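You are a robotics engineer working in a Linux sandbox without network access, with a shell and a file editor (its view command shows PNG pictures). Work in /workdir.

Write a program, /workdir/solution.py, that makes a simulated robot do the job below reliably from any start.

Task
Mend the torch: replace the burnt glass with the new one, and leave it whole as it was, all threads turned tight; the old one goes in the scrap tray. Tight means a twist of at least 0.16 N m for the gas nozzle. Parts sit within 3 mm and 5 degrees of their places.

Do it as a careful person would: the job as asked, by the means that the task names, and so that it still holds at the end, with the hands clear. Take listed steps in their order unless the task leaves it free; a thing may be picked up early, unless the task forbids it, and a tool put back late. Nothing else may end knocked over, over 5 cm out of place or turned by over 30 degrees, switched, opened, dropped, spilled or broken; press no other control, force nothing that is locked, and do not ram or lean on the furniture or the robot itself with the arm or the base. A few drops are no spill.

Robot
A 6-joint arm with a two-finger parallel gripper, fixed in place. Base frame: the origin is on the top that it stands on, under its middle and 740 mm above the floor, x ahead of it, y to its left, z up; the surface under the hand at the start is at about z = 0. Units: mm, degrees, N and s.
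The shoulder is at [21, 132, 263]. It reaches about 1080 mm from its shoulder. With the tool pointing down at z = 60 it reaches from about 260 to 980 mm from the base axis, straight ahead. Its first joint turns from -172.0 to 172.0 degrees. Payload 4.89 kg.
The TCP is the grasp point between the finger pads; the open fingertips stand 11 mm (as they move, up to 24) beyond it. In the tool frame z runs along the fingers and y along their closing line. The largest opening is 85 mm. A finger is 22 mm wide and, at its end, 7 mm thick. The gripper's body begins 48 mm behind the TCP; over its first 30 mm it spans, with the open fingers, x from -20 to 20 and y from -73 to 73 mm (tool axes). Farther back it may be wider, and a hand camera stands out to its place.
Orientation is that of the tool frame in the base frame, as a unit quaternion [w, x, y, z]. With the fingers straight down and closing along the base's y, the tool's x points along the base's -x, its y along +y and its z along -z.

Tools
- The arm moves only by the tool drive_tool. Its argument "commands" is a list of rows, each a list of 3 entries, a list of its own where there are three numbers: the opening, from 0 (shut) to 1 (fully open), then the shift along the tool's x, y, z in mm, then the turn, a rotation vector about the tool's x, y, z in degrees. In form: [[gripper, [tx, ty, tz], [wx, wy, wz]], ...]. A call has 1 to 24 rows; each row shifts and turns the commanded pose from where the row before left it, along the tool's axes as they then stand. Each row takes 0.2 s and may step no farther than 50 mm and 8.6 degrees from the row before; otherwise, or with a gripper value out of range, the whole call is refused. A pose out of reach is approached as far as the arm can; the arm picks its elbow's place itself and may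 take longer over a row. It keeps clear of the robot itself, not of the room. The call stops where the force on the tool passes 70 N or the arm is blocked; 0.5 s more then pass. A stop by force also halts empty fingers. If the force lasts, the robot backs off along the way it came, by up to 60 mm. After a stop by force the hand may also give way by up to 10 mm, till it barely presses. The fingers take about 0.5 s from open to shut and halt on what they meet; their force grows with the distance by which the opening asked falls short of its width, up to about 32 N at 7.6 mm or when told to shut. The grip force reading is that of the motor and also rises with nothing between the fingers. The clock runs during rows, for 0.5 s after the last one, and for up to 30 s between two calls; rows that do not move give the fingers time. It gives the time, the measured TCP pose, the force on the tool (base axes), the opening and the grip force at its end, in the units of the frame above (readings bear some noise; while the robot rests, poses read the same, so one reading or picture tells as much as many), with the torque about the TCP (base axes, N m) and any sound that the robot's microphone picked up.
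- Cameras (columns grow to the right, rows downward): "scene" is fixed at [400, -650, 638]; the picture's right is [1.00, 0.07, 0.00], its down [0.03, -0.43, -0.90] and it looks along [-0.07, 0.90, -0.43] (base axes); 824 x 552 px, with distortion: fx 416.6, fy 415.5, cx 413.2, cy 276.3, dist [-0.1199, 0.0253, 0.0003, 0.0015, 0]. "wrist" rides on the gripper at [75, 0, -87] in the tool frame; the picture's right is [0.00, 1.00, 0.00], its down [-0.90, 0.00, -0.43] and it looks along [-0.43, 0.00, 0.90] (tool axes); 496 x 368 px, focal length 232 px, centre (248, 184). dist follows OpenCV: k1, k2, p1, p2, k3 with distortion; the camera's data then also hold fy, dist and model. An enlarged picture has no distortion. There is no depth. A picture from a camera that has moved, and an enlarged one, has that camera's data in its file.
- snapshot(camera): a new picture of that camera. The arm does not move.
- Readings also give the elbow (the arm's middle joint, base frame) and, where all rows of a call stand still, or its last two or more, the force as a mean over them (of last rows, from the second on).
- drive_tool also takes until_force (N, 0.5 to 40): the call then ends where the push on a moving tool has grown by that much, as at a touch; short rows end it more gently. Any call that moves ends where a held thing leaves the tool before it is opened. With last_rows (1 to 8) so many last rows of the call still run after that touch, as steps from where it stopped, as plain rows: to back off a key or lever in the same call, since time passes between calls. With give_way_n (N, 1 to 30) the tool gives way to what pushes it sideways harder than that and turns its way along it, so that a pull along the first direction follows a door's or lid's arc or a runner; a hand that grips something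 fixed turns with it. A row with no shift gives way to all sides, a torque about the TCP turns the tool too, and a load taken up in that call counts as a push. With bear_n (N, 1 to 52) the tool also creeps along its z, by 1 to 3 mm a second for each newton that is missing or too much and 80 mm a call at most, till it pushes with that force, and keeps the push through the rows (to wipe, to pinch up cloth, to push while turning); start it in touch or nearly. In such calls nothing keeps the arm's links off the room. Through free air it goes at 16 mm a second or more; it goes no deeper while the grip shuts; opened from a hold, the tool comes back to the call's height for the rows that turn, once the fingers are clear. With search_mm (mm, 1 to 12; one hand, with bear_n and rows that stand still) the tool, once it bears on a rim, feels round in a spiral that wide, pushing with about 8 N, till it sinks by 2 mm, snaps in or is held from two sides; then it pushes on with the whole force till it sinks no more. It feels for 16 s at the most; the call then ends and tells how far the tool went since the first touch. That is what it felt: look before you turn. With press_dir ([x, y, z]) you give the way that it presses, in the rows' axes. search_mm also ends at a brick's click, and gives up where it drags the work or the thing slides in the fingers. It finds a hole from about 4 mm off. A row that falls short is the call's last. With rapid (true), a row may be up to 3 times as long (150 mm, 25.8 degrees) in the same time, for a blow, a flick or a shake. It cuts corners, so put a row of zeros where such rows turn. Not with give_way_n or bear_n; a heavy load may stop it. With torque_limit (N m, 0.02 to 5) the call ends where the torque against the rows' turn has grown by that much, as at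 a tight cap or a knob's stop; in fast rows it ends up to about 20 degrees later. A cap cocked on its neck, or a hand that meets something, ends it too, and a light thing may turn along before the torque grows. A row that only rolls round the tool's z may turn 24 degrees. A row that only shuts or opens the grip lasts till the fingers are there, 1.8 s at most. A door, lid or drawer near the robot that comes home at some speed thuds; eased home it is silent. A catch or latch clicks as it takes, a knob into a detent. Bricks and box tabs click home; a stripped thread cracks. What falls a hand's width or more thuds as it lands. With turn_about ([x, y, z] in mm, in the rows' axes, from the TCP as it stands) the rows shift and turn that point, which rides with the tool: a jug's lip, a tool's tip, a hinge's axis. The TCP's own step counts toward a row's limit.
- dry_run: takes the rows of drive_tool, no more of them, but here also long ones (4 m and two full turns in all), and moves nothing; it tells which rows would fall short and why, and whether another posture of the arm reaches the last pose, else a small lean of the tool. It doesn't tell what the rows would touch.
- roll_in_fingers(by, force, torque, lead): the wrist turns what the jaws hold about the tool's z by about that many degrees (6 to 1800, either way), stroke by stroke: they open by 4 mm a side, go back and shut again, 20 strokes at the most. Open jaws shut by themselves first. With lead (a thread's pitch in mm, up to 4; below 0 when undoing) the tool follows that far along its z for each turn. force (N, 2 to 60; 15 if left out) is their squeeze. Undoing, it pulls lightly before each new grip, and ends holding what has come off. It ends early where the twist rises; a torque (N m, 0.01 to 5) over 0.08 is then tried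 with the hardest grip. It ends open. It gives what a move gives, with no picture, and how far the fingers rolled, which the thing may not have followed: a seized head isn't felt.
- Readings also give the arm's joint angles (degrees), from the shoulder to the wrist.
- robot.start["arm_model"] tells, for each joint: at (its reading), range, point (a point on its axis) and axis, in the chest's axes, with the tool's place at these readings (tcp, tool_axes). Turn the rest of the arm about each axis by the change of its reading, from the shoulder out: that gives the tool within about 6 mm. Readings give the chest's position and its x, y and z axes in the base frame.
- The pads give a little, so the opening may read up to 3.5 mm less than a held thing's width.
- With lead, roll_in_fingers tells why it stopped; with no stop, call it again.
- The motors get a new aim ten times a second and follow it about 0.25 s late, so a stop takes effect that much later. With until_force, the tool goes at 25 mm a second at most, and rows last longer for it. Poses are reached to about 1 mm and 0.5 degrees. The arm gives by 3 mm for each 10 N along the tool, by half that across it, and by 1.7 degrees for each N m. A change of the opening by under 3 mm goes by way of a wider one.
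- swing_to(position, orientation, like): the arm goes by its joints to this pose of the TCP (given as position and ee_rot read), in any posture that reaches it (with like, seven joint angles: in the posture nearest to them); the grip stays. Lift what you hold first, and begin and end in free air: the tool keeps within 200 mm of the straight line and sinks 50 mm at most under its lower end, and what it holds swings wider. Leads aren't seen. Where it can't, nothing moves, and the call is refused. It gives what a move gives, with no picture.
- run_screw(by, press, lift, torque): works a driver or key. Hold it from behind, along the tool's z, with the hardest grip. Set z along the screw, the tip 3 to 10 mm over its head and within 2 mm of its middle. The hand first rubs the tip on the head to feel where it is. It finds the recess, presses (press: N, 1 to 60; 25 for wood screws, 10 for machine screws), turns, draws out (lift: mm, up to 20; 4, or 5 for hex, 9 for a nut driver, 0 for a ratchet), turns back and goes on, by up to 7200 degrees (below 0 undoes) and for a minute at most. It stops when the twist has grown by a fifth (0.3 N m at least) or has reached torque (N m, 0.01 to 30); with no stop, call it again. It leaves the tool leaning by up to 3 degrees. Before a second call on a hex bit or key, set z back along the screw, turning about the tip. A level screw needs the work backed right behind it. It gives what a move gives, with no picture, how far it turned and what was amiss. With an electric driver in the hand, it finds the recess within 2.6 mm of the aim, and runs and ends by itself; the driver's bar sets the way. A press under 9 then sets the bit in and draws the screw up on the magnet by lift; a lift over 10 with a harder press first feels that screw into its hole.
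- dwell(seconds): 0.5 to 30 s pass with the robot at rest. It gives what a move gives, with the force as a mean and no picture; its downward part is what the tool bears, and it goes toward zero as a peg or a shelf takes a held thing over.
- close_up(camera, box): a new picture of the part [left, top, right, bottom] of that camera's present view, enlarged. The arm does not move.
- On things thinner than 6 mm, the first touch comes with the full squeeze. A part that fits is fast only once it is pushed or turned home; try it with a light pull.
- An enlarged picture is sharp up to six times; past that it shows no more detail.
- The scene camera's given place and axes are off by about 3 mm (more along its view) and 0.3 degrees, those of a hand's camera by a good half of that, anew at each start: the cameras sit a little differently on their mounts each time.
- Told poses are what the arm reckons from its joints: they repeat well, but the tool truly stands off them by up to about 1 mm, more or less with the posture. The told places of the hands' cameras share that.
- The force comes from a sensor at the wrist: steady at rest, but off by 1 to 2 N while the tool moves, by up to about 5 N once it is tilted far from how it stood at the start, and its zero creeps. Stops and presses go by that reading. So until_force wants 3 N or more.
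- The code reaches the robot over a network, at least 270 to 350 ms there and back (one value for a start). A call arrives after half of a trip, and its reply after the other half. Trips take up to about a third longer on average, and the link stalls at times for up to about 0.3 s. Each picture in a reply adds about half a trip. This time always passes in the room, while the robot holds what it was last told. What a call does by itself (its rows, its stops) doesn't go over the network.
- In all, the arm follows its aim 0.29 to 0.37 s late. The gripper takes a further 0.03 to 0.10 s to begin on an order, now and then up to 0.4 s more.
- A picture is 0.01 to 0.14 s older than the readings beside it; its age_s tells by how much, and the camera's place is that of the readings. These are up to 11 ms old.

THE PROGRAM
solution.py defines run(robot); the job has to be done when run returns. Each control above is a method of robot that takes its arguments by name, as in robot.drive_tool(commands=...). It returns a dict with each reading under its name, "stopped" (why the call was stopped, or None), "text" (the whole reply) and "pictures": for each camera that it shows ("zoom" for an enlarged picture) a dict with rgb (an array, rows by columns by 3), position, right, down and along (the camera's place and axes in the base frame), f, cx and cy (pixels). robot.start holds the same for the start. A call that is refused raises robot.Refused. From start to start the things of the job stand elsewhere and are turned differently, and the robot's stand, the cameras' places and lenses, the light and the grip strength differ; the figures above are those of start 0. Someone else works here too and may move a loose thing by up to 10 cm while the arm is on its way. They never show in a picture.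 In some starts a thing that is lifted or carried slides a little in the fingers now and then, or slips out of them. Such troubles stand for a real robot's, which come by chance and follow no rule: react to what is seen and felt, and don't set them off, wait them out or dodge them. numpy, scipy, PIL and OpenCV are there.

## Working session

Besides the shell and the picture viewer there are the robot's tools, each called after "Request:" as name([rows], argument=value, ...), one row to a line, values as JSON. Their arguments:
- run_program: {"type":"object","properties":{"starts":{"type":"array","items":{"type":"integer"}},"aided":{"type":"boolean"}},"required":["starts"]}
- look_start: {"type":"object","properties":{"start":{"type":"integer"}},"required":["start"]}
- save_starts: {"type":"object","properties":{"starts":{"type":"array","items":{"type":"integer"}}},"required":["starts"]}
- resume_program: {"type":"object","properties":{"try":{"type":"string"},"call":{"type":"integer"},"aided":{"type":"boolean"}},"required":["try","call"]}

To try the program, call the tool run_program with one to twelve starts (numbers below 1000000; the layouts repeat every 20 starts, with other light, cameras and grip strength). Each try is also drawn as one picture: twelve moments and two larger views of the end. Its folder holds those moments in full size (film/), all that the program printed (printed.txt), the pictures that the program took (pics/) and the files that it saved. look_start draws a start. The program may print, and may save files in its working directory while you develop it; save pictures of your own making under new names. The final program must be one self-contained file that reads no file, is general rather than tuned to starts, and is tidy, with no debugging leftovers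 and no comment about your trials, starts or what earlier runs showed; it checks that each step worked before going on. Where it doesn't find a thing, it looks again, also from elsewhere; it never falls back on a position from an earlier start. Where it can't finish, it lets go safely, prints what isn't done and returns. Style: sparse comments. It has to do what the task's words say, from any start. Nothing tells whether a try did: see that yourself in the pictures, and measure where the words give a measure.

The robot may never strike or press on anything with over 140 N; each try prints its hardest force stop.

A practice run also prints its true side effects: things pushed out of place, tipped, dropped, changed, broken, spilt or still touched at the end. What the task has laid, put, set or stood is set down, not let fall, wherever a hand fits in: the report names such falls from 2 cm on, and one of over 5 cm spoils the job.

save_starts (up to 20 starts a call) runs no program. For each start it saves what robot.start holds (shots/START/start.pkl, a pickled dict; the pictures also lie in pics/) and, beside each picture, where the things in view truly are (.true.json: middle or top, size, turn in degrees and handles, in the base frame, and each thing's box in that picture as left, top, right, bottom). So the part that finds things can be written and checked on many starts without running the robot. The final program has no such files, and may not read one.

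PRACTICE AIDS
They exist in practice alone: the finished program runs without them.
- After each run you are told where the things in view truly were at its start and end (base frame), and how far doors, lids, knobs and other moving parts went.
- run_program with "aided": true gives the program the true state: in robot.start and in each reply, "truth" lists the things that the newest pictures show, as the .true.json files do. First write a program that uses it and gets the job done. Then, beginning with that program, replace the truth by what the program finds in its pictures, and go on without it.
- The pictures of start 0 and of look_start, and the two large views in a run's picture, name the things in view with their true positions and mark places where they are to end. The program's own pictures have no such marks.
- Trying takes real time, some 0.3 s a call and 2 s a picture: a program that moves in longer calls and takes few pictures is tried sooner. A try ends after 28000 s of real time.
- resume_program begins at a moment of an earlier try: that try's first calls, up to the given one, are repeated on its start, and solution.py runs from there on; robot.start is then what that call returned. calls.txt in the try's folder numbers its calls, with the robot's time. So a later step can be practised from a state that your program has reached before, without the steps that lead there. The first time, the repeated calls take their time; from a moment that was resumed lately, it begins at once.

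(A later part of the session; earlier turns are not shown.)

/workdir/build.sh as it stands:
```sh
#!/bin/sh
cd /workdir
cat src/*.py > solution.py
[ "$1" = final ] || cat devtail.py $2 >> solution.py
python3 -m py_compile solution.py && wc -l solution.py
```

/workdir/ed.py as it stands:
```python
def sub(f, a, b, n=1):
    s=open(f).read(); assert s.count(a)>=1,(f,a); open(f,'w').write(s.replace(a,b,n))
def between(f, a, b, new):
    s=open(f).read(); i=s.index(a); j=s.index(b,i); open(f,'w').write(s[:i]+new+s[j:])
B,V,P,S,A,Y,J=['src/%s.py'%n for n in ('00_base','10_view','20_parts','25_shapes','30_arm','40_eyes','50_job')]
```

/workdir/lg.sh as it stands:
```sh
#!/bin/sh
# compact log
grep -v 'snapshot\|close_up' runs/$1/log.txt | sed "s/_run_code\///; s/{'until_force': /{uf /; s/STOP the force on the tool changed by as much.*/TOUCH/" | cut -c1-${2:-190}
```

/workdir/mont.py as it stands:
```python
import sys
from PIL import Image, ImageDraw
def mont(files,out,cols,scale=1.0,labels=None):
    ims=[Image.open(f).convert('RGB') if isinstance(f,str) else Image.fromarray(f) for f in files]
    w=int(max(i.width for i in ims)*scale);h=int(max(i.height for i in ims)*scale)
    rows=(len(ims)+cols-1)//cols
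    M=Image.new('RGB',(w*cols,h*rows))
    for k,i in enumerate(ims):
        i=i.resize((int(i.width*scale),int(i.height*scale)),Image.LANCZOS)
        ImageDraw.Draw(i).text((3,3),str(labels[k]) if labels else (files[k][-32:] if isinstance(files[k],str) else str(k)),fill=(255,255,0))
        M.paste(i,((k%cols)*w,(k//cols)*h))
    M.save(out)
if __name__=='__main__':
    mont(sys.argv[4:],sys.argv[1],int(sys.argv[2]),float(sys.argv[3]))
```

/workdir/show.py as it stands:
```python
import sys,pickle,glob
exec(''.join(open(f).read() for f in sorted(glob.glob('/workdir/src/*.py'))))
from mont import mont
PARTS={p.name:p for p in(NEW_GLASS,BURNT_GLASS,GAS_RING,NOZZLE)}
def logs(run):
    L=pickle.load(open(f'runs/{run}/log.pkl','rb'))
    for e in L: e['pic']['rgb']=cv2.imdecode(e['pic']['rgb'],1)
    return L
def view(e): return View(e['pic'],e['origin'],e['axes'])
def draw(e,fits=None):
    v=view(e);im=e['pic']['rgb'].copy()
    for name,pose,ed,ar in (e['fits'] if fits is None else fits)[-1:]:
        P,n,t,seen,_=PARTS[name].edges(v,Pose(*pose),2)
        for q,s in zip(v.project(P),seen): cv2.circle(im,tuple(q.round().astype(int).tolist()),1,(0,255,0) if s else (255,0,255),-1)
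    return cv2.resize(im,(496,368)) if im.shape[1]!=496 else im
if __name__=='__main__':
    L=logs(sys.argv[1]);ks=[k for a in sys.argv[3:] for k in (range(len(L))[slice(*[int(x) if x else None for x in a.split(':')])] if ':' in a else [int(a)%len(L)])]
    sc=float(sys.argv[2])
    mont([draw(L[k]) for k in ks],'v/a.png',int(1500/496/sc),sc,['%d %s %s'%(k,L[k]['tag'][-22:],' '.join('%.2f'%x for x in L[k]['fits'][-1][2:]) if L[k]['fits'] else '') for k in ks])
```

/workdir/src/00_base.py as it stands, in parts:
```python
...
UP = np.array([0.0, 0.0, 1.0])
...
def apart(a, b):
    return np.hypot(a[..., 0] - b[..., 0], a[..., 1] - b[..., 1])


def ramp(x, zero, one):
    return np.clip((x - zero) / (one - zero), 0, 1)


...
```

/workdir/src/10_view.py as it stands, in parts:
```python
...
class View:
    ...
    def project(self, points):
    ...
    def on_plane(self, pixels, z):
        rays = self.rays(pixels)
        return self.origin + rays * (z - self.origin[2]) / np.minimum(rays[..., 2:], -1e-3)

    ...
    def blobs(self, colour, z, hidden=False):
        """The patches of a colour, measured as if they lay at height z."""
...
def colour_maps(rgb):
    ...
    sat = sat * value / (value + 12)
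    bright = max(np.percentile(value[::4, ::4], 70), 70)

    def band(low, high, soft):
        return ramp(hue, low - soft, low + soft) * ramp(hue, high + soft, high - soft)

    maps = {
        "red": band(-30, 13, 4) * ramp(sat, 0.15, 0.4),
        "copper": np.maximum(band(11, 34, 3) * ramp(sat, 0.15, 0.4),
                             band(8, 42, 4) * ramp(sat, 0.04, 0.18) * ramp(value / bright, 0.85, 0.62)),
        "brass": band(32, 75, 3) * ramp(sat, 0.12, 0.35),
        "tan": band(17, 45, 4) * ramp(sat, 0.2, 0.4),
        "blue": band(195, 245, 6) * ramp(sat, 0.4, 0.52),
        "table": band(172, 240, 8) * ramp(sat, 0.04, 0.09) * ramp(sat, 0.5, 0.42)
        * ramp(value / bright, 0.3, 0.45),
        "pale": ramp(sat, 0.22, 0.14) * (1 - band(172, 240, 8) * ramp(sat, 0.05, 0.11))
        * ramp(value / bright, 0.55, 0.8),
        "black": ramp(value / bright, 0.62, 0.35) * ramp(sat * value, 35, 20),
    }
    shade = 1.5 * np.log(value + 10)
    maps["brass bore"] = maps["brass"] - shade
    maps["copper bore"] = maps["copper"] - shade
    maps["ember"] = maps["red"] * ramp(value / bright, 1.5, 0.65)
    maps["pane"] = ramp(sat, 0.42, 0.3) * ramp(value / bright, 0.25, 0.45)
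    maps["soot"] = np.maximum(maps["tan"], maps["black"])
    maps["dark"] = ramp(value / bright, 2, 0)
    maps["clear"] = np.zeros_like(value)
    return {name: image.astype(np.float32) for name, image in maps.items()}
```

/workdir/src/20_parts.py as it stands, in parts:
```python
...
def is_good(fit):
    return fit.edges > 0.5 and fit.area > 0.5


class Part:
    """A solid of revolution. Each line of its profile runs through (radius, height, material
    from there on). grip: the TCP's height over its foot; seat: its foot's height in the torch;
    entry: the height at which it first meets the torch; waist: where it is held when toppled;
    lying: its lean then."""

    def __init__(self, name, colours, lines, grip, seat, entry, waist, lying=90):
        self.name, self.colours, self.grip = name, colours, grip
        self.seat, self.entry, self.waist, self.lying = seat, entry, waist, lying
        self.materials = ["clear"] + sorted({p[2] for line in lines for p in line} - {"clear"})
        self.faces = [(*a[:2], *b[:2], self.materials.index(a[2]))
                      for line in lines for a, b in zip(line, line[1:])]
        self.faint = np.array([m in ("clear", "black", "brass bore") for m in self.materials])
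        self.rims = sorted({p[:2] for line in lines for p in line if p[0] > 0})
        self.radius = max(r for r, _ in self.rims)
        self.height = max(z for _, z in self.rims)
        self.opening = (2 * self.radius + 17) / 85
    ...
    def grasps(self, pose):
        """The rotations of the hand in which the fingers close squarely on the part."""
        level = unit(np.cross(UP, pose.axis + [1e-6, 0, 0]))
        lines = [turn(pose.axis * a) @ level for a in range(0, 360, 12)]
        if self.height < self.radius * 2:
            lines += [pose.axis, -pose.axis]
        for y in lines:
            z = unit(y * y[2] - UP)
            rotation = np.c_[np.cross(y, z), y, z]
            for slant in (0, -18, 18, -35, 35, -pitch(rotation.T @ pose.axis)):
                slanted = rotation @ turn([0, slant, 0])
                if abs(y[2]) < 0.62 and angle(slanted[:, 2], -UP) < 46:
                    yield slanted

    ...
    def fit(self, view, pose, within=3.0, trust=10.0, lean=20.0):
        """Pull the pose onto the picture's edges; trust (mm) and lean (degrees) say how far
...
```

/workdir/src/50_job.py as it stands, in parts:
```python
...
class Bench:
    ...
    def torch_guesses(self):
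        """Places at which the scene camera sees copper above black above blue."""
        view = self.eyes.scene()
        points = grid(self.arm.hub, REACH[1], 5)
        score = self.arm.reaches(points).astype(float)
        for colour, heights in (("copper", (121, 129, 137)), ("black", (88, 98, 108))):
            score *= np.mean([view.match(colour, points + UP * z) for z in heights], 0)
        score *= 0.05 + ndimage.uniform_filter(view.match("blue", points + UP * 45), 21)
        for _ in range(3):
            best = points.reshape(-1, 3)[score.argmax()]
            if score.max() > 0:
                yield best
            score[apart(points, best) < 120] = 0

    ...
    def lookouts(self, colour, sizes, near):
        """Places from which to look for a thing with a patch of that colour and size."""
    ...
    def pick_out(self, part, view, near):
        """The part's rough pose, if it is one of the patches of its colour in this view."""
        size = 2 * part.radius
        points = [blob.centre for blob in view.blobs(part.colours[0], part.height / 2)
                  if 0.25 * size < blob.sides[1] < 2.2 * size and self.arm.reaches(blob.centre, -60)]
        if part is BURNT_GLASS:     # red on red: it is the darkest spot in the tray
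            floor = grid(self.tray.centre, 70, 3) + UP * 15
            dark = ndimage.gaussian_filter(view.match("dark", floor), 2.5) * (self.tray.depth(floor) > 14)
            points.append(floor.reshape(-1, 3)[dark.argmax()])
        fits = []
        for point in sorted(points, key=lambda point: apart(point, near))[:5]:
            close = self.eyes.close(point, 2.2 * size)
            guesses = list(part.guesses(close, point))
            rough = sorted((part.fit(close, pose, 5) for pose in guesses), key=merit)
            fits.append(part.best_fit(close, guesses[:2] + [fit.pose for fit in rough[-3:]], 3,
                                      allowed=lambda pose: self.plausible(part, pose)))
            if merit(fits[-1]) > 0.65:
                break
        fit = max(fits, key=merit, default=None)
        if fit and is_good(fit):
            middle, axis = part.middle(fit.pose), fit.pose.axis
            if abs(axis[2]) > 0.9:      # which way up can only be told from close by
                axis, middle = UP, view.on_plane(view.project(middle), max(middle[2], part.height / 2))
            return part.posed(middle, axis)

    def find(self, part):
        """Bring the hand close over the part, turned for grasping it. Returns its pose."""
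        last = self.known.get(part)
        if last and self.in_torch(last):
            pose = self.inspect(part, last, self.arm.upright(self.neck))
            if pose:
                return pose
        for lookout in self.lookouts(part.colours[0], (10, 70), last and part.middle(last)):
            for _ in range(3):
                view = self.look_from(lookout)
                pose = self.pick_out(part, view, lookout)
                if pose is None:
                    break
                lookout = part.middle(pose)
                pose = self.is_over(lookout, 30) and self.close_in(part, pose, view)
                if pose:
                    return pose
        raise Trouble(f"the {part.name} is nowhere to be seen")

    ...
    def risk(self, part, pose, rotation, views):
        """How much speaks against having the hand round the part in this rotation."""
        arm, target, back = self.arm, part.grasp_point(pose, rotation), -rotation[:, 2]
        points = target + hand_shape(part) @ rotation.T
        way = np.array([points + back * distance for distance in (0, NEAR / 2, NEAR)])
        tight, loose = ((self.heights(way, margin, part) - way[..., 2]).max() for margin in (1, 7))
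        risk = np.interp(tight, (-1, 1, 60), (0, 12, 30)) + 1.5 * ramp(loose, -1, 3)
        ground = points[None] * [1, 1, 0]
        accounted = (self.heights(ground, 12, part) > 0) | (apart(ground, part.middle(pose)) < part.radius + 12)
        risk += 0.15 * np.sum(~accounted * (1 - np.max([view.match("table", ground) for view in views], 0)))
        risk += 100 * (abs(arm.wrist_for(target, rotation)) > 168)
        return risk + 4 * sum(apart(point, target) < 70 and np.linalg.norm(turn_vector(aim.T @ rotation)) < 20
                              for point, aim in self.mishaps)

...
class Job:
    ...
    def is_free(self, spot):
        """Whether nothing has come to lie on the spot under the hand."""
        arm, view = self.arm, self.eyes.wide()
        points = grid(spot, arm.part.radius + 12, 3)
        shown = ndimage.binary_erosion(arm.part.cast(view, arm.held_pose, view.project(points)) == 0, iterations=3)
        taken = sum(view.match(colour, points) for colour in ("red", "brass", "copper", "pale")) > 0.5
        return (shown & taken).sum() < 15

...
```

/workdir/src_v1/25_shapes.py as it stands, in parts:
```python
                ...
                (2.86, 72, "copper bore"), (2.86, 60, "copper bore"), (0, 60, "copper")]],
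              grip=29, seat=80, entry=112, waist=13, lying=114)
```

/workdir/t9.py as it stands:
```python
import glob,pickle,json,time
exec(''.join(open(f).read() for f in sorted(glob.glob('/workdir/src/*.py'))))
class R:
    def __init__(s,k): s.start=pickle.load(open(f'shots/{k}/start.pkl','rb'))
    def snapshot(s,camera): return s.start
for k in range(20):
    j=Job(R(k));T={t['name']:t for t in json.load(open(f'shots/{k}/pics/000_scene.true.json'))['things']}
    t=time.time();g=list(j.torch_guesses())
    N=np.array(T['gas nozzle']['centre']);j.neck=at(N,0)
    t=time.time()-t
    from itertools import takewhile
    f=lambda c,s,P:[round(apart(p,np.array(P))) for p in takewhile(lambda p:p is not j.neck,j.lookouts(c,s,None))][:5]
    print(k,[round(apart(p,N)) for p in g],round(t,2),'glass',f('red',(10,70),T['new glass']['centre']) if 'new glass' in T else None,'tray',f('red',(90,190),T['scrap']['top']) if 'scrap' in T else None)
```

View /workdir/v/a.png

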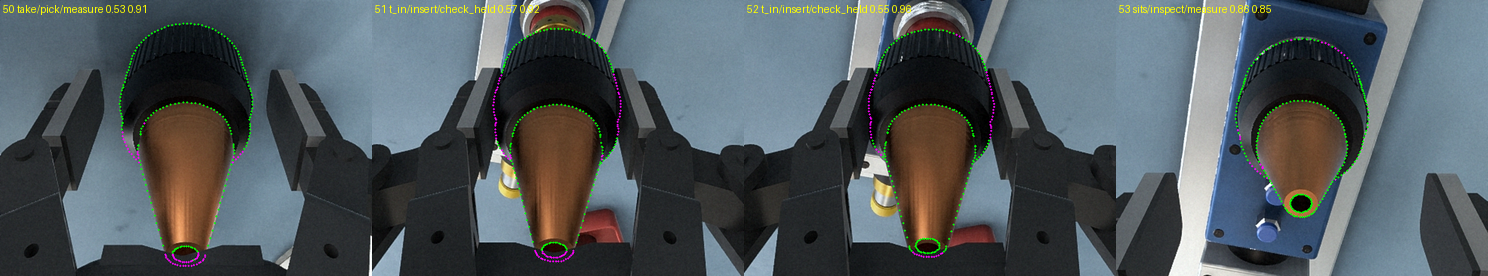

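```bash
cd /workdir && python3 - <<'E'
from ed import *
sub(P,"    return fit.edges > 0.5 and fit.area > 0.5\n","    return fit.area > 0.5 and fit.edges > np.interp(fit.area, (0.75, 0.9), (0.5, 0.36))\n")
E
sed -i 's/j.torch_guesses/j.bench.torch_guesses/' t9.py; python3 t9.py | tail -20 | cut -c1-70 | paste - - ; ./lg.sh 019_start4 170 | grep -v ' dry would' | awk '/fit_in|close_in|dry|new glass/' | head -24; grep -c ' dry would' runs/019_start4/log.txt runs/019_start36/log.txt
```

```text
    fit 31 new glass [304.64 134.11  10.97] lean 173.6 e 0.95 a 0.97 ([305.0, 134.0, 9.0], 0)
169 222.1 close_in/inspect/travel/move 5  [304.4, 133.7, 201.1] j7 -11.7 F [0.2, 0.0, 0.5] Tz 0.01 w 47.2  
170 223.8 close_in/inspect/travel/move 4  [303.9, 134.4, 94.3] j7 -12.0 F [0.0, -0.3, 0.5] Tz 0.03 w 47.2  
    fit 32 new glass [305.08 134.11   9.12] lean 0.1 e 0.92 a 0.88 ([305.0, 134.0, 9.0], 0)
    fit 32 new glass [304.62 134.01  11.75] lean 177.6 e 0.74 a 0.83 ([305.0, 134.0, 9.0], 0)
172 226.2 fit_in/take/pick/move 2  [305.2, 134.0, 77.7] j7 -12.0 F [-0.1, 0.0, 0.9] Tz 0.02 w 47.2  
173 228.7 fit_in/take/pick/move 10 {uf 6} [304.8, 134.0, 46.6] j7 -12.0 F [-0.1, -0.2, 0.4] Tz 0.01 w 47.2 {'out of reach, approached as far as the arm can': "row 8 (row 
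174 229.8 fit_in/take/pick/move 3 {uf 6} [304.8, 134.0, 46.6] j7 -12.0 F [0.2, 0.0, 0.1] Tz 0.01 w 47.2 {'out of reach, approached as far as the arm can': "row 1 (row 1: 
175 230.9 fit_in/take/pick/move 3 {uf 6} [304.8, 134.0, 46.6] j7 -12.0 F [-0.1, -0.1, 0.1] Tz 0.01 w 47.2 {'out of reach, approached as far as the arm can': "row 1 (row 1
176 232.0 fit_in/take/pick/move 3 {uf 6} [304.8, 134.0, 46.6] j7 -12.0 F [0.1, -0.1, 0.0] Tz 0.01 w 47.2 {'out of reach, approached as far as the arm can': "row 1 (row 1:
177 233.2 fit_in/take/pick/move 3 {uf 6} [304.8, 134.0, 46.6] j7 -12.0 F [-0.1, -0.4, 0.4] Tz 0.02 w 47.2 {'out of reach, approached as far as the arm can': "row 1 (row 1
178 234.3 fit_in/take/pick/move 3 {uf 6} [304.8, 134.0, 46.6] j7 -12.0 F [0.1, -0.1, 0.0] Tz 0.02 w 47.2 {'out of reach, approached as far as the arm can': "row 1 (row 1:
    fit 34 new glass [305.05 134.04  10.02] lean 8.1 e 0.95 a 0.97 ([305.0, 134.0, 9.0], 0)
240 dry every row is in reach
241 265.8 close_in/inspect/travel/move 12  [292.2, 155.4, 199.9] j7 80.9 F [0.9, 0.1, -0.1] Tz -0.03 w 47.2  
242 267.6 close_in/inspect/travel/move 4  [291.9, 156.0, 89.3] j7 81.1 F [0.6, 0.2, 0.8] Tz 0.0 w 47.2  
    fit 35 new glass [305.11 134.29   8.74] lean 0.0 e 0.94 a 0.93 ([305.0, 134.0, 9.0], 0)
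    fit 35 new glass [305.84 133.1    8.26] lean 176.7 e 0.69 a 0.87 ([305.0, 134.0, 9.0], 0)
244 269.9 fit_in/take/pick/move 2  [294.4, 152.9, 73.9] j7 80.2 F [0.3, 0.1, -0.1] Tz 0.01 w 47.2  
245 272.9 fit_in/take/pick/move 10 {uf 6} [301.4, 141.3, 30.9] j7 77.1 F [0.6, 0.5, -0.1] Tz -0.02 w 47.2  
    fit 36 new glass [305.3  134.4    8.66] lean 0.1 e 0.76 a 0.90 ([305.0, 134.0, 9.0], 0)
248 277.2 fit_in/take/pick/move 1 {uf 10} [301.0, 141.0, 42.9] j7 77.0 F [0.5, 0.4, -1.0] Tz -0.04 w 29.2  
    fit 37 new glass [306.04 132.75 119.7 ] lean 0.3 e 0.70 a 0.91 ([306.0, 134.0, 121.0], 0)
252 287.4 fit_in/take/right/move 4  [420.4, 184.5, 144.5] j7 -117.1 F [0.9, -0.3, 0.0] Tz 0.04 w 29.2  
runs/019_start4/log.txt:116
runs/019_start36/log.txt:68Traceback (most recent call last):
  File "/workdir/t9.py", line 13, in <module>
    print(k,[round(apart(p,N)) for p in g],round(t,2),'glass',f('red',(10,70),T['new glass']['centre']) if 'new glass' in T else None,'tray',f('red',(90,190),T['scrap']['top']) if 'scrap' in T else None)
                                                              ~^^^^^^^^^^^^^^^^^^^^^^^^^^^^^^^^^^^^^^^^
  File "/workdir/t9.py", line 12, in <lambda>
    f=lambda c,s,P:[round(apart(p,np.array(P))) for p in takewhile(lambda p:p is not j.neck,j.lookouts(c,s,None))][:5]
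                                                                                            ^^^^^^^^^^
AttributeError: 'Job' object has no attribute 'lookouts'
```

```bash
cd /workdir && ./lg.sh 019_start9 135 | awk '/left the tool|heard/{f=1} f' | head -36; echo; ./lg.sh 019_start14 135 | grep -n 'pick_out\|look_from\|fit ' | sed -n '22,62p' | grep -v 'rise/' | cut -c1-125
```

```text
55 115.3 park/carry/travel/move 7  [420.6, 109.9, 164.4] j7 -150.0 F [-0.4, 0.1, 0.2] Tz 0.0 w 0.0 {'heard': 'thud', 'stopped in row 7'
56 117.1 attempt/free_hand/let_go/grip 2  [420.6, 109.9, 164.3] j7 -150.0 F [0.0, 0.0, 0.2] Tz 0.0 w 64.8  
57 118.4 attempt/free_hand/rise/move 2  [420.1, 109.8, 200.1] j7 -150.0 F [-0.2, 0.1, -0.4] Tz -0.01 w 64.8  
58 120.2 look_from/travel/rise/move 4  [420.0, 110.0, 320.0] j7 -149.9 F [-0.1, -0.1, -0.3] Tz -0.02 w 64.8  
59 125.1 find/look_from/travel/move 20  [443.2, 116.7, 319.9] j7 0.2 F [-0.3, 0.1, 0.0] Tz 0.0 w 64.8  
    fit 19 gas nozzle [500.57 116.12  16.25] lean 114.0 e 0.95 a 0.83 ([500.0, 116.0, 19.0], 114)
62 129.5 find/look_from/travel/move 3  [501.1, 116.0, 320.4] j7 -0.2 F [-1.2, 0.3, 0.2] Tz -0.01 w 64.8  
    fit 21 gas nozzle [500.46 115.9   16.78] lean 113.9 e 0.94 a 0.88 ([500.0, 116.0, 19.0], 114)
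65 dry every row is in reach
66 138.6 close_in/inspect/travel/move 24  [511.1, 137.5, 199.3] j7 170.1 F [-0.1, -0.2, -0.8] Tz -0.02 w 64.8  
67 140.3 close_in/inspect/travel/move 4  [512.1, 138.5, 85.0] j7 169.4 F [-0.4, -0.2, -0.9] Tz 0.0 w 64.8  
    fit 22 gas nozzle [500.04 116.36  18.78] lean 113.7 e 0.77 a 0.84 ([500.0, 116.0, 19.0], 114)
69 142.6 take_off/take/pick/move 2  [505.8, 131.4, 74.3] j7 169.7 F [0.1, -0.3, -0.8] Tz -0.05 w 64.8  
70 145.3 take_off/take/pick/move 9 {uf 6} [486.2, 113.0, 38.2] j7 167.9 F [-0.4, -0.3, -1.2] Tz -0.01 w 64.8  
    fit 23 gas nozzle [500.05 116.07  18.65] lean 114.0 e 0.86 a 0.82 ([500.0, 116.0, 19.0], 114)
72 148.3 take/pick/close_on/grip 2  [486.3, 113.0, 38.5] j7 167.7 F [0.0, 0.2, -1.1] Tz -0.03 w 47.2  
73 150.4 take_off/take/pick/move 1 {uf 10} [485.8, 112.9, 66.6] j7 167.7 F [-0.3, 0.2, -2.8] Tz -0.01 w 47.2  
74 152.4 take/pick/rise/move 5  [485.4, 112.5, 174.6] j7 168.0 F [-0.3, -0.4, -2.4] Tz -0.04 w 47.2  
    fit 24 gas nozzle [499.14 115.66 154.89] lean 113.5 e 0.79 a 0.82 ([499.0, 116.0, 155.0], 114)
76 159.1 right/carry/travel/move 24  [614.5, 90.0, 174.0] j7 -8.5 F [-0.3, -0.3, -0.9] Tz -0.01 w 46.7  
77 160.9 right/carry/travel/move 4  [630.4, 84.6, 174.1] j7 -29.8 F [-0.6, 0.0, -0.9] Tz 0.0 w 46.7  
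78 163.7 take_off/take/right/move 9  [630.8, 84.6, 173.8] j7 -11.8 F [0.0, -0.8, -3.0] Tz -0.11 w 46.7  
79 165.6 take/right/set_down/move 5  [646.9, 92.7, 61.4] j7 -10.9 F [0.3, -0.4, -2.9] Tz -0.09 w 46.7  
80 167.4 take/right/set_down/move 1 {uf 5} [647.5, 91.8, 41.5] j7 -11.1 F [0.1, -0.4, -3.2] Tz -0.07 w 46.7  
81 170.8 take/right/set_down/move 14 {uf 4} [647.8, 92.6, 26.8] j7 -11.5 F [0.4, -0.4, -1.5] Tz -0.09 w 46.7 {'stopped in row 13': "the
82 172.4 right/set_down/let_go/grip 2  [647.8, 92.6, 26.8] j7 -11.5 F [0.2, -0.8, -2.0] Tz -0.14 w 65.1  
83 173.9 take/right/set_down/move 3  [695.0, 114.0, 57.1] j7 -10.2 F [0.1, -0.6, -1.9] Tz -0.11 w 65.1  
84 175.7 take/right/rise/move 4  [695.1, 114.0, 150.2] j7 -10.4 F [0.0, -0.5, -2.4] Tz -0.08 w 65.1  
85 178.4 take_off/take/right/move 9  [695.2, 113.7, 149.9] j7 -27.2 F [-0.3, 0.3, 0.1] Tz -0.01 w 65.1  
86 180.4 look_from/travel/rise/move 5  [695.0, 114.0, 320.2] j7 -26.9 F [-0.3, -0.4, 0.0] Tz -0.02 w 65.1  
87 182.4 find/look_from/travel/move 5  [631.5, 85.6, 320.2] j7 0.4 F [-0.2, -0.2, -0.4] Tz 0.0 w 65.1  
    fit 26 gas nozzle [652.57  95.17  35.72] lean 0.0 e 0.94 a 0.54 ([652.0, 95.0, 36.0], 0)
90 dry every row is in reach
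91 187.6 close_in/inspect/travel/move 4  [651.4, 95.1, 199.2] j7 -3.8 F [-0.4, -0.3, 0.2] Tz 0.01 w 65.1  
92 189.3 close_in/inspect/travel/move 4  [653.1, 94.2, 90.1] j7 -3.7 F [-0.5, -0.4, 0.6] Tz 0.01 w 65.1  
    fit 27 gas nozzle [652.67  95.38  36.25] lean 0.1 e 0.88 a 0.82 ([652.0, 95.0, 36.0], 0)

24:    fit 21 gas nozzle [371.29 155.03 111.85] lean 0.2 e 0.92 a 0.65 ([370.0, 155.0, 116.0], 0)
26:    fit 23 gas nozzle [369.73 155.58 111.54] lean 0.2 e 0.97 a 0.71 ([370.0, 155.0, 116.0], 0)
28:    fit 25 gas nozzle [369.25 153.81 111.99] lean 0.1 e 0.94 a 0.69 ([370.0, 155.0, 116.0], 0)
30:    fit 26 gas nozzle [369.62 154.03 112.5 ] lean 0.0 e 0.93 a 0.85 ([370.0, 155.0, 116.0], 0)
32:    fit 27 gas nozzle [369.5  155.42 112.28] lean 0.1 e 0.94 a 0.85 ([370.0, 155.0, 116.0], 0)
34:    fit 28 gas nozzle [370.94 155.22 112.62] lean 0.2 e 0.86 a 0.82 ([370.0, 155.0, 116.0], 0)
36:    fit 29 gas nozzle [370.9  153.82 112.48] lean 0.2 e 0.91 a 0.87 ([370.0, 155.0, 116.0], 0)
39:52 102.9 find_tray/look_from/travel/move 17  [663.2, 86.4, 319.0] j7 -0.1 F [-1.5, -0.3, -0.5] Tz -0.01 w 85.1  
42:    fit 31 gas nozzle [370.26 154.55 115.94] lean 0.1 e 0.88 a 0.87 ([370.0, 155.0, 116.0], 0)
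46:    fit 32 gas nozzle [369.87 154.42 116.13] lean 0.3 e 0.59 a 0.92 ([370.0, 155.0, 116.0], 0)
71:    fit 33 gas nozzle [370.93 298.97 171.72] lean 0.5 e 0.80 a 0.95 ([371.0, 299.0, 172.0], 1)
80:    fit 35 brass gas ring [370.02 154.59 103.4 ] lean 0.2 e 0.89 a 0.95 ([370.0, 155.0, 103.0], 0)
84:    fit 36 brass gas ring [370.01 154.67 103.03] lean 0.5 e 0.81 a 0.94 ([370.0, 155.0, 103.0], 0)
89:    fit 37 brass gas ring [419.38   9.12 132.39] lean 0.3 e 0.85 a 0.94 ([420.0, 9.0, 133.0], 0)
98:    fit 39 burnt glass [369.24 154.55  91.19] lean 0.2 e 0.74 a 0.83 ([370.0, 155.0, 91.0], 0)
102:    fit 40 burnt glass [369.53 154.73  90.68] lean 0.3 e 0.70 a 0.84 ([370.0, 155.0, 91.0], 0)
106:122 237.6 find_tray/look_from/travel/move 12  [659.9, 85.0, 144.4] j7 0.0 F [-1.4, 0.2, 0.3] Tz 0.0 w 30.0  
107:    fit 42 burnt glass [658.8   85.12 120.8 ] lean 0.4 e 0.77 a 0.85 ([659.0, 86.0, 121.0], 0)
113:130 250.7 find_tray/look_from/travel/move 6  [658.8, 85.2, 319.3] j7 0.0 F [-0.9, 0.4, -0.4] Tz -0.01 w 46.8  
114:132 253.8 find/look_from/travel/move 8  [414.6, 181.9, 319.3] j7 -0.4 F [-0.9, 0.5, 0.1] Tz 0.0 w 46.8  
115:    fit 45 new glass [257.45 293.3    9.55] lean 0.4 e 0.97 a 0.94 ([257.0, 294.0, 9.0], 0)
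116:135 258.4 find/look_from/travel/move 6  [283.5, 332.3, 321.3] j7 0.2 F [-0.7, -0.4, -0.1] Tz 0.01 w 46.8  
117:    fit 47 new glass [257.36 294.28  11.7 ] lean 176.7 e 1.00 a 0.97 ([257.0, 294.0, 9.0], 0)
121:    fit 48 new glass [256.68 294.3    9.05] lean 0.1 e 0.94 a 0.91 ([257.0, 294.0, 9.0], 0)
122:    fit 48 new glass [256.17 294.42  11.91] lean 177.8 e 0.75 a 0.86 ([257.0, 294.0, 9.0], 0)
125:    fit 49 new glass [256.38 294.3    8.65] lean 0.2 e 0.87 a 0.93 ([257.0, 294.0, 9.0], 0)
130:    fit 50 new glass [368.83 153.86 121.08] lean 0.7 e 0.88 a 0.93 ([369.0, 154.0, 121.0], 0)
132:    fit 51 new glass [369.74 154.05 105.18] lean 0.7 e 0.88 a 0.94 ([371.0, 154.0, 106.0], 0)
139:    fit 52 new glass [370.02 154.87  91.15] lean 0.2 e 0.82 a 0.96 ([371.0, 155.0, 91.0], 0)
141:    fit 53 new glass [370.12 154.75  91.08] lean 0.2 e 0.83 a 0.96 ([371.0, 155.0, 91.0], 0)
143:162 303.3 find/look_from/travel/move 6  [460.4, 10.1, 319.7] j7 -0.1 F [-1.1, 0.7, 0.3] Tz 0.01 w 46.5  
144:    fit 55 brass gas ring [421.27   7.93   9.09] lean 172.8 e 0.95 a 1.00 ([421.0, 9.0, 9.0], 0)
148:    fit 56 brass gas ring [420.35   9.1    8.88] lean 0.4 e 0.81 a 0.90 ([421.0, 9.0, 9.0], 0)
149:    fit 56 brass gas ring [423.34   7.81   6.43] lean 164.2 e 0.68 a 0.98 ([421.0, 9.0, 9.0], 0)
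153:    fit 57 brass gas ring [420.66   9.     8.72] lean 0.5 e 0.83 a 0.93 ([421.0, 9.0, 9.0], 0)
158:    fit 58 brass gas ring [371.63 154.69 132.75] lean 1.0 e 0.83 a 0.94 ([372.0, 155.0, 133.0], 1)
160:    fit 59 brass gas ring [370.2  154.49 117.48] lean 1.2 e 0.85 a 0.93 ([370.0, 155.0, 118.0], 1)
164:    fit 60 brass gas ring [370.11 154.89 103.54] lean 0.4 e 0.95 a 0.95 ([370.0, 155.0, 103.0], 0)
166:    fit 61 brass gas ring [370.18 154.76 103.48] lean 0.5 e 0.94 a 0.94 ([370.0, 155.0, 103.0], 0)
```

```bash
cd /workdir && python3 - <<'E'
from ed import *
sub(P,"(0, -18, 18, -35, 35, -pitch","(0, -9, 9, -20, 20, -35, 35, -pitch")
sub(J,'''        risk += 100 * (abs(arm.wrist_for''','''        risk += 10 * ramp(apart(target + back * arm.tool, arm.hub), 300, 280)
        risk += 100 * (abs(arm.wrist_for''')
E
sed -i 's/j.lookouts/j.bench.lookouts/; s/j\.neck/j.bench.neck/g' t9.py; python3 t9.py 2>&1| tail -20 | cut -c1-75 | paste - - ; ./lg.sh 019_start14 125 | head -14; ./build.sh dev
```

```text
0 [21, 1436, 870] 0.13 glass [4] tray [5]	1 [7, 129, 599] 0.13 glass [3] tray [10]
2 [18, 415, 517] 0.12 glass [8] tray [13]	3 [20, 851, 968] 0.12 glass [11] tray [7]
4 [16, 149, 212] 0.14 glass [3] tray [5]	5 [10, 908, 766] 0.12 glass [9] tray [6]
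6 [16, 141, 231] 0.13 glass [3] tray [15]	7 [14, 668, 139] 0.13 glass [8] tray [20]
8 [30, 223, 654] 0.14 glass [12] tray [8]	9 [32, 1238, 812] 0.12 glass [9] tray [8]
10 [825, 709, 16] 0.12 glass [6] tray [5]	11 [20, 208, 402] 0.12 glass [1] tray [6]
12 [5, 911, 127] 0.12 glass [6] tray [17]	13 [17, 175, 183] 0.12 glass [6] tray [15]
14 [806, 958, 11] 0.12 glass [7] tray [9]	15 [713, 135, 15] 0.12 glass [12] tray [13]
16 [14, 562, 261] 0.12 glass [8] tray [12]	17 [10, 853, 980] 0.12 glass [3] tray [9]
18 [16, 505, 610] 0.12 glass [5] tray [8]	19 [97, 43, 1565] 0.12 glass [4] tray [2]
2 4.1 survey/look_from/travel/move 13  [422.8, 166.8, 319.9] j7 0.0 F [-0.7, -0.7, -0.3] Tz -0.01 w 85.1  
    fit 2 gas nozzle [370.24 155.71 113.17] lean 0.2 e 0.86 a 0.40 ([370.0, 155.0, 116.0], 0)
    fit 3 gas nozzle [521.85 156.    36.  ] lean 0.0 e 0.00 a 0.00 ([370.0, 155.0, 116.0], 0)
    fit 4 gas nozzle [310.9  467.96  36.  ] lean 0.0 e 0.00 a 0.00 ([370.0, 155.0, 116.0], 0)
    fit 5 gas nozzle [458.24 518.8   36.  ] lean 0.0 e 0.00 a 0.00 ([370.0, 155.0, 116.0], 0)
    fit 6 gas nozzle [391.66 537.92  36.  ] lean 0.0 e 0.00 a 0.00 ([370.0, 155.0, 116.0], 0)
9 20.1 survey/look_from/travel/move 24  [84.3, -399.2, 320.9] j7 0.0 F [-0.1, 0.1, -0.1] Tz -0.01 w 85.1 {'out of reach, appr
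10 21.3 survey/look_from/travel/move 15  [84.6, -399.2, 320.7] j7 0.0 F [0.1, 0.0, 0.0] Tz -0.01 w 85.1 {'out of reach, appro
11 22.5 survey/look_from/travel/move 15  [84.6, -399.2, 320.7] j7 0.0 F [-0.3, 0.2, -0.1] Tz -0.02 w 85.1 {'out of reach, app
13 24.2 survey/look_from/travel/move 21  [84.6, -399.2, 320.7] j7 0.0 F [-0.2, -0.2, -0.1] Tz -0.01 w 85.1 {'out of reach, ap
14 25.4 survey/look_from/travel/move 21  [84.6, -399.2, 320.7] j7 0.0 F [-0.4, -0.1, -0.1] Tz -0.01 w 85.1 {'out of reach, ap
16 29.2 survey/look_from/travel/move 12  [476.4, -241.0, 320.8] j7 0.0 F [-1.2, -0.5, 0.6] Tz -0.01 w 85.1  
18 32.1 survey/look_from/travel/move 7  [540.1, -0.3, 320.5] j7 0.1 F [-0.5, 0.6, 0.2] Tz 0.0 w 85.1  
    fit 11 gas nozzle [521.26 154.63  36.  ] lean 0.0 e 0.00 a 0.00 ([370.0, 155.0, 116.0], 0)
1331 solution.py
```

```bash
cd /workdir && python3 - <<'E'
from ed import *
between(V,'        "copper": np.max','        "brass"','''        "bright copper": band(11, 34, 3) * ramp(sat, 0.15, 0.4),
        "dull copper": band(8, 42, 4) * ramp(sat, 0.04, 0.18) * ramp(value / bright, 0.85, 0.62),
''')
sub(V,'    shade = 1.5','    maps["copper"] = np.maximum(maps["bright copper"], maps["dull copper"])\n    shade = 1.5')
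sub(J,'(("copper", (121','(("bright copper", (121')
sub(J,'("red", "brass", "copper", "pale")','("red", "brass", "bright copper", "pale")')
E
python3 t9.py 2>&1| tail -20 | cut -c1-22 | paste - - - - -; cat > t15.py <<'E'
from show import *
import os,collections
S=collections.defaultdict(list)
for run in [r for r in sorted(os.listdir('runs')) if r[:3] in('015','016','019')]:
    for k,e in enumerate(logs(run)):
        if 'look_from' not in e['tag'] or 'gas nozzle' not in e['truth']: continue
        v=view(e);c=np.array(e['truth']['gas nozzle']['centre']);px=v.project(c)
        if not(30<px[0]<466 and 30<px[1]<220) or v.origin[2]<350: continue
        tip=v.on_plane(v.project(c+UP*20*(e['truth']['gas nozzle']['tilt']<30)),36)
        for col in('bright copper','copper'):
            B=[b for b in v.blobs(col,36) if 12<b.sides[1]<105]
            near=[b for b in B if apart(b.centre,tip)<30]
            S[col].append((max([b.sides[1] for b in near],default=0),len(B),run,k))
for col,s in S.items():
    print(col,len(s),'smallest',[(round(a),r[-10:],k) for a,_,r,k in sorted(s)[:7]],'count med/max',np.median([x[1] for x in s]),max(x[1] for x in s))
E
python3 t15.py
```

```text
0 [21, 1441, 880] 0.13	1 [7, 257, 610] 0.12 g	2 [14, 565, 133] 0.11 	3 [20, 898, 177] 0.11 	4 [16, 145, 212] 0.12 
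5 [10, 749, 919] 0.12 	6 [16, 226, 138] 0.11 	7 [11, 197, 666] 0.12 	8 [30, 223, 146] 0.12 	9 [32, 830, 1229] 0.12
10 [16, 626, 938] 0.13	11 [20, 403, 298] 0.12	12 [5, 905, 239] 0.13 	13 [12, 175, 188] 0.12	14 [11, 732, 897] 0.12
15 [713, 135, 15] 0.12	16 [14, 261, 228] 0.13	17 [10, 867, 985] 0.12	18 [16, 204, 134] 0.13	19 [16, 131, 1371] 0.1
bright copper 166 smallest [(17, '019_start9', 18), (19, '019_start9', 80), (20, '15_start16', 18), (21, '019_start9', 88), (21, '019_start9', 58), (21, '019_start9', 20), (21, '019_start9', 102)] count med/max 5.0 12
copper 166 smallest [(20, '019_start9', 18), (22, '15_start16', 18), (24, '019_start9', 20), (24, '15_start16', 26), (24, '15_start16', 32), (24, '15_start16', 23), (24, '15_start16', 20)] count med/max 10.0 58
```

```bash
cd /workdir && python3 - <<'E'
from ed import *
sub(P,'''    lying: its lean then."""

    def __init__(self, name, colours, lines, grip, seat, entry, waist, lying=90):
        self.name, self.colours, self.grip = name, colours, grip
''','''    lying: its lean then; hue: the colour by which it is spotted."""

    def __init__(self, name, colours, lines, grip, seat, entry, waist, lying=90, hue=None):
        self.name, self.colours, self.hue, self.grip = name, colours, hue or colours[0], grip
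''')
sub(S,'lying=114)','lying=114, hue="bright copper")')
sub(J,'view.blobs(part.colours[0], part.height / 2)','view.blobs(part.hue, part.height / 2)')
sub(J,'if 0.25 * size < blob.sides[1]','if 7.5 < blob.sides[1]')
sub(J,'self.lookouts(part.colours[0], (10, 70)','self.lookouts(part.hue, (10, 70)')
E
./build.sh dev
```

```text
1332 solution.py
```

Request:
run_program(starts=[24,27,29,30,37,38,56,34,39,55,41,43], aided=true)

```text
start 24: the program ran to its end; ended at 418 s after 205 calls; force stops 0; side effects: none; picture: runs/020_start24/film.png
truly, at the start (base frame, mm): new glass middle [306.0, 134.0, 9.0], turned -101.0 degrees; gas nozzle middle [570.0, 255.0, 116.0], turned 0.0 degrees; scrap top [890.0, 302.0, 4.0], turned 33.0 degrees
truly, at the end (base frame, mm): gas nozzle middle [570.0, 255.0, 116.0], turned 28.0 degrees; burnt glass middle [889.0, 302.0, 13.0], turned -2.0 degrees; scrap top [890.0, 302.0, 4.0], turned 33.0 degrees; leaflet middle [541.0, 583.0, 133.0], turned 11.0 degrees
The torch is mended.
calls 205 pics 53 real 480

start 27: the program ran to its end; ended at 452 s after 223 calls; force stops 0; side effects: none; picture: runs/020_start27/film.png
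truly, at the start (base frame, mm): new glass middle [213.0, 299.0, 13.0], turned -54.0 degrees; gas nozzle middle [420.0, 255.0, 116.0], turned 0.0 degrees; scrap top [745.0, 199.0, 4.0], turned -11.0 degrees
truly, at the end (base frame, mm): gas nozzle middle [420.0, 255.0, 116.0], turned 31.0 degrees; burnt glass middle [744.0, 199.0, 13.0], turned -12.0 degrees; scrap top [745.0, 199.0, 4.0], turned -11.0 degrees; leaflet middle [340.0, 535.0, 133.0], turned 15.0 degrees
The torch is mended.
calls 223 pics 63 real 516

start 29: the program ran to its end; ended at 433 s after 205 calls; force stops 0; side effects: none; picture: runs/020_start29/film.png
truly, at the start (base frame, mm): new glass middle [508.0, 60.0, 9.0], turned 119.0 degrees; gas nozzle middle [420.0, 255.0, 116.0], turned 0.0 degrees; scrap top [723.0, 338.0, 4.0], turned -6.0 degrees; leaflet middle [344.0, 536.0, 133.0], turned -11.0 degrees
truly, at the end (base frame, mm): gas nozzle middle [420.0, 255.0, 116.0], turned 32.0 degrees; burnt glass middle [723.0, 337.0, 13.0], turned 0.0 degrees; scrap top [723.0, 338.0, 4.0], turned -6.0 degrees; leaflet middle [344.0, 536.0, 133.0], turned -11.0 degrees; scrap tray middle [723.0, 338.0, 13.0], turned -6.0 degrees
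The torch is mended.
calls 205 pics 52 real 488

start 30: the program ran to its end; ended at 422 s after 207 calls; force stops 0; side effects: none; picture: runs/020_start30/film.png
truly, at the start (base frame, mm): new glass middle [406.0, 332.0, 9.0], turned -40.0 degrees; gas nozzle middle [520.0, 255.0, 116.0], turned 0.0 degrees; scrap top [843.0, 253.0, 4.0], turned 31.0 degrees; leaflet middle [522.0, 493.0, 133.0], turned 2.0 degrees
truly, at the end (base frame, mm): gas nozzle middle [520.0, 255.0, 116.0], turned 34.0 degrees; burnt glass middle [843.0, 253.0, 13.0], turned -6.0 degrees; scrap top [843.0, 253.0, 4.0], turned 31.0 degrees; leaflet middle [522.0, 493.0, 133.0], turned 2.0 degrees
The torch is mended.
calls 207 pics 52 real 481

start 37: the program ran to its end; ended at 424 s after 218 calls; force stops 0; side effects: none; picture: runs/020_start37/film.png
truly, at the start (base frame, mm): new glass middle [471.0, 27.0, 9.0], turned 104.0 degrees; gas nozzle middle [520.0, 205.0, 116.0], turned 0.0 degrees; scrap top [823.0, 260.0, 4.0], turned 3.0 degrees
truly, at the end (base frame, mm): gas nozzle middle [520.0, 205.0, 116.0], turned 26.0 degrees; burnt glass middle [823.0, 260.0, 13.0], turned 0.0 degrees; scrap top [823.0, 260.0, 4.0], turned 3.0 degrees; leaflet middle [542.0, 501.0, 133.0], turned 0.0 degrees; scrap tray middle [823.0, 260.0, 13.0], turned 3.0 degrees
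While fitting the new glass: the new glass isn't between the fingers.
The torch is mended.
calls 218 pics 59 real 475

start 38: the program ran to its end; ended at 395 s after 203 calls; force stops 0; side effects: none; picture: runs/020_start38/film.png
truly, at the start (base frame, mm): new glass middle [505.0, 80.0, 9.0], turned -111.0 degrees; gas nozzle middle [570.0, 205.0, 116.0], turned 0.0 degrees; scrap top [915.0, 294.0, 4.0], turned 7.0 degrees
truly, at the end (base frame, mm): gas nozzle middle [570.0, 205.0, 116.0], turned 37.0 degrees; burnt glass middle [901.0, 289.0, 13.0], turned 2.0 degrees; scrap top [915.0, 294.0, 4.0], turned 7.0 degrees; leaflet middle [569.0, 514.0, 133.0], turned 1.0 degrees
The torch is mended.
calls 203 pics 53 real 444

start 56: the program ran to its end; ended at 451 s after 230 calls; force stops 0; side effects: none; picture: runs/020_start56/film.png
truly, at the start (base frame, mm): new glass middle [305.0, 173.0, 12.0], turned -173.0 degrees; gas nozzle middle [520.0, 105.0, 116.0], turned 0.0 degrees; scrap top [796.0, 250.0, 4.0], turned -6.0 degrees
truly, at the end (base frame, mm): gas nozzle middle [520.0, 105.0, 116.0], turned 36.0 degrees; burnt glass middle [796.0, 250.0, 13.0], turned 12.0 degrees; scrap top [796.0, 250.0, 4.0], turned -6.0 degrees; leaflet middle [593.0, 464.0, 133.0], turned -9.0 degrees; scrap tray middle [796.0, 250.0, 13.0], turned -6.0 degrees
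While fitting the new glass: the new glass is caught.
The torch is mended.
calls 230 pics 60 real 504

start 34: the program ran to its end; ended at 668 s after 325 calls; force stops 2, the hardest at 70 N; side effects: none; picture: runs/020_start34/film.png
truly, at the start (base frame, mm): new glass middle [257.0, 294.0, 9.0], turned -49.0 degrees; gas nozzle middle [370.0, 155.0, 116.0], turned 0.0 degrees; scrap top [660.0, 85.0, 4.0], turned -31.0 degrees; leaflet middle [456.0, 518.0, 133.0], turned 12.0 degrees
truly, at the end (base frame, mm): gas nozzle middle [370.0, 155.0, 116.0], turned 34.0 degrees; burnt glass middle [659.0, 85.0, 13.0], turned -8.0 degrees; scrap top [660.0, 85.0, 4.0], turned -31.0 degrees; scrap tray middle [660.0, 85.0, 13.0], turned -31.0 degrees; leaflet middle [456.0, 518.0, 133.0], turned 12.0 degrees
While screwing the gas nozzle tight: the gas nozzle is caught.
While screwing the gas nozzle tight: the hand met something.
While screwing the gas nozzle tight: the gas nozzle slipped out of the fingers.
While screwing the gas nozzle tight: the gas nozzle slipped out of the fingers.
The torch is mended.
calls 325 pics 86 real 754

start 39: the program ran to its end; ended at 428 s after 216 calls; force stops 0; side effects: none; picture: runs/020_start39/film.png
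truly, at the start (base frame, mm): new glass middle [181.0, -888.0, 9.0], turned 41.0 degrees; gas nozzle middle [245.0, -630.0, 116.0], turned 90.0 degrees; scrap top [292.0, -303.0, 4.0], turned 104.0 degrees; scrap tray middle [292.0, -303.0, 13.0], turned 104.0 degrees
truly, at the end (base frame, mm): gas nozzle middle [245.0, -630.0, 116.0], turned 120.0 degrees; leaflet middle [-102.0, -505.0, 133.0], turned 72.0 degrees
The torch is mended.
calls 216 pics 59 real 498

start 55: the program ran to its end; ended at 441 s after 214 calls; force stops 0; side effects: none; picture: runs/020_start55/film.png
truly, at the start (base frame, mm): new glass middle [278.0, -259.0, 9.0], turned 49.0 degrees; gas nozzle middle [255.0, -570.0, 116.0], turned -90.0 degrees; scrap top [278.0, -925.0, 4.0], turned -91.0 degrees; leaflet middle [479.0, -516.0, 133.0], turned -95.0 degrees
truly, at the end (base frame, mm): gas nozzle middle [255.0, -570.0, 116.0], turned -67.0 degrees; burnt glass middle [275.0, -913.0, 13.0], turned -100.0 degrees; scrap top [278.0, -925.0, 4.0], turned -91.0 degrees; leaflet middle [479.0, -516.0, 133.0], turned -95.0 degrees
The torch is mended.
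calls 214 pics 57 real 515

start 41: the program ran to its end; ended at 448 s after 214 calls; force stops 0; side effects: none; picture: runs/020_start41/film.png
truly, at the start (base frame, mm): new glass middle [367.0, 184.0, 9.0], turned -123.0 degrees; gas nozzle middle [470.0, 205.0, 116.0], turned 0.0 degrees; scrap top [786.0, 230.0, 4.0], turned -27.0 degrees
truly, at the end (base frame, mm): gas nozzle middle [470.0, 205.0, 116.0], turned 29.0 degrees; burnt glass middle [786.0, 230.0, 13.0], turned -2.0 degrees; scrap top [786.0, 230.0, 4.0], turned -27.0 degrees; leaflet middle [410.0, 539.0, 133.0], turned -11.0 degrees; scrap tray middle [786.0, 230.0, 13.0], turned -27.0 degrees
The torch is mended.
calls 214 pics 56 real 514

start 43: the program ran to its end; ended at 429 s after 209 calls; force stops 0; side effects: none; picture: runs/020_start43/film.png
truly, at the start (base frame, mm): new glass middle [545.0, 105.0, 9.0], turned 9.0 degrees; gas nozzle middle [520.0, 205.0, 116.0], turned 0.0 degrees; scrap top [844.0, 222.0, 4.0], turned -13.0 degrees; leaflet middle [508.0, 490.0, 133.0], turned 18.0 degrees
truly, at the end (base frame, mm): gas nozzle middle [520.0, 205.0, 116.0], turned 22.0 degrees; burnt glass middle [844.0, 222.0, 13.0], turned -3.0 degrees; scrap top [844.0, 222.0, 4.0], turned -13.0 degrees; leaflet middle [508.0, 490.0, 133.0], turned 18.0 degrees
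The torch is mended.
calls 209 pics 53 real 519
```

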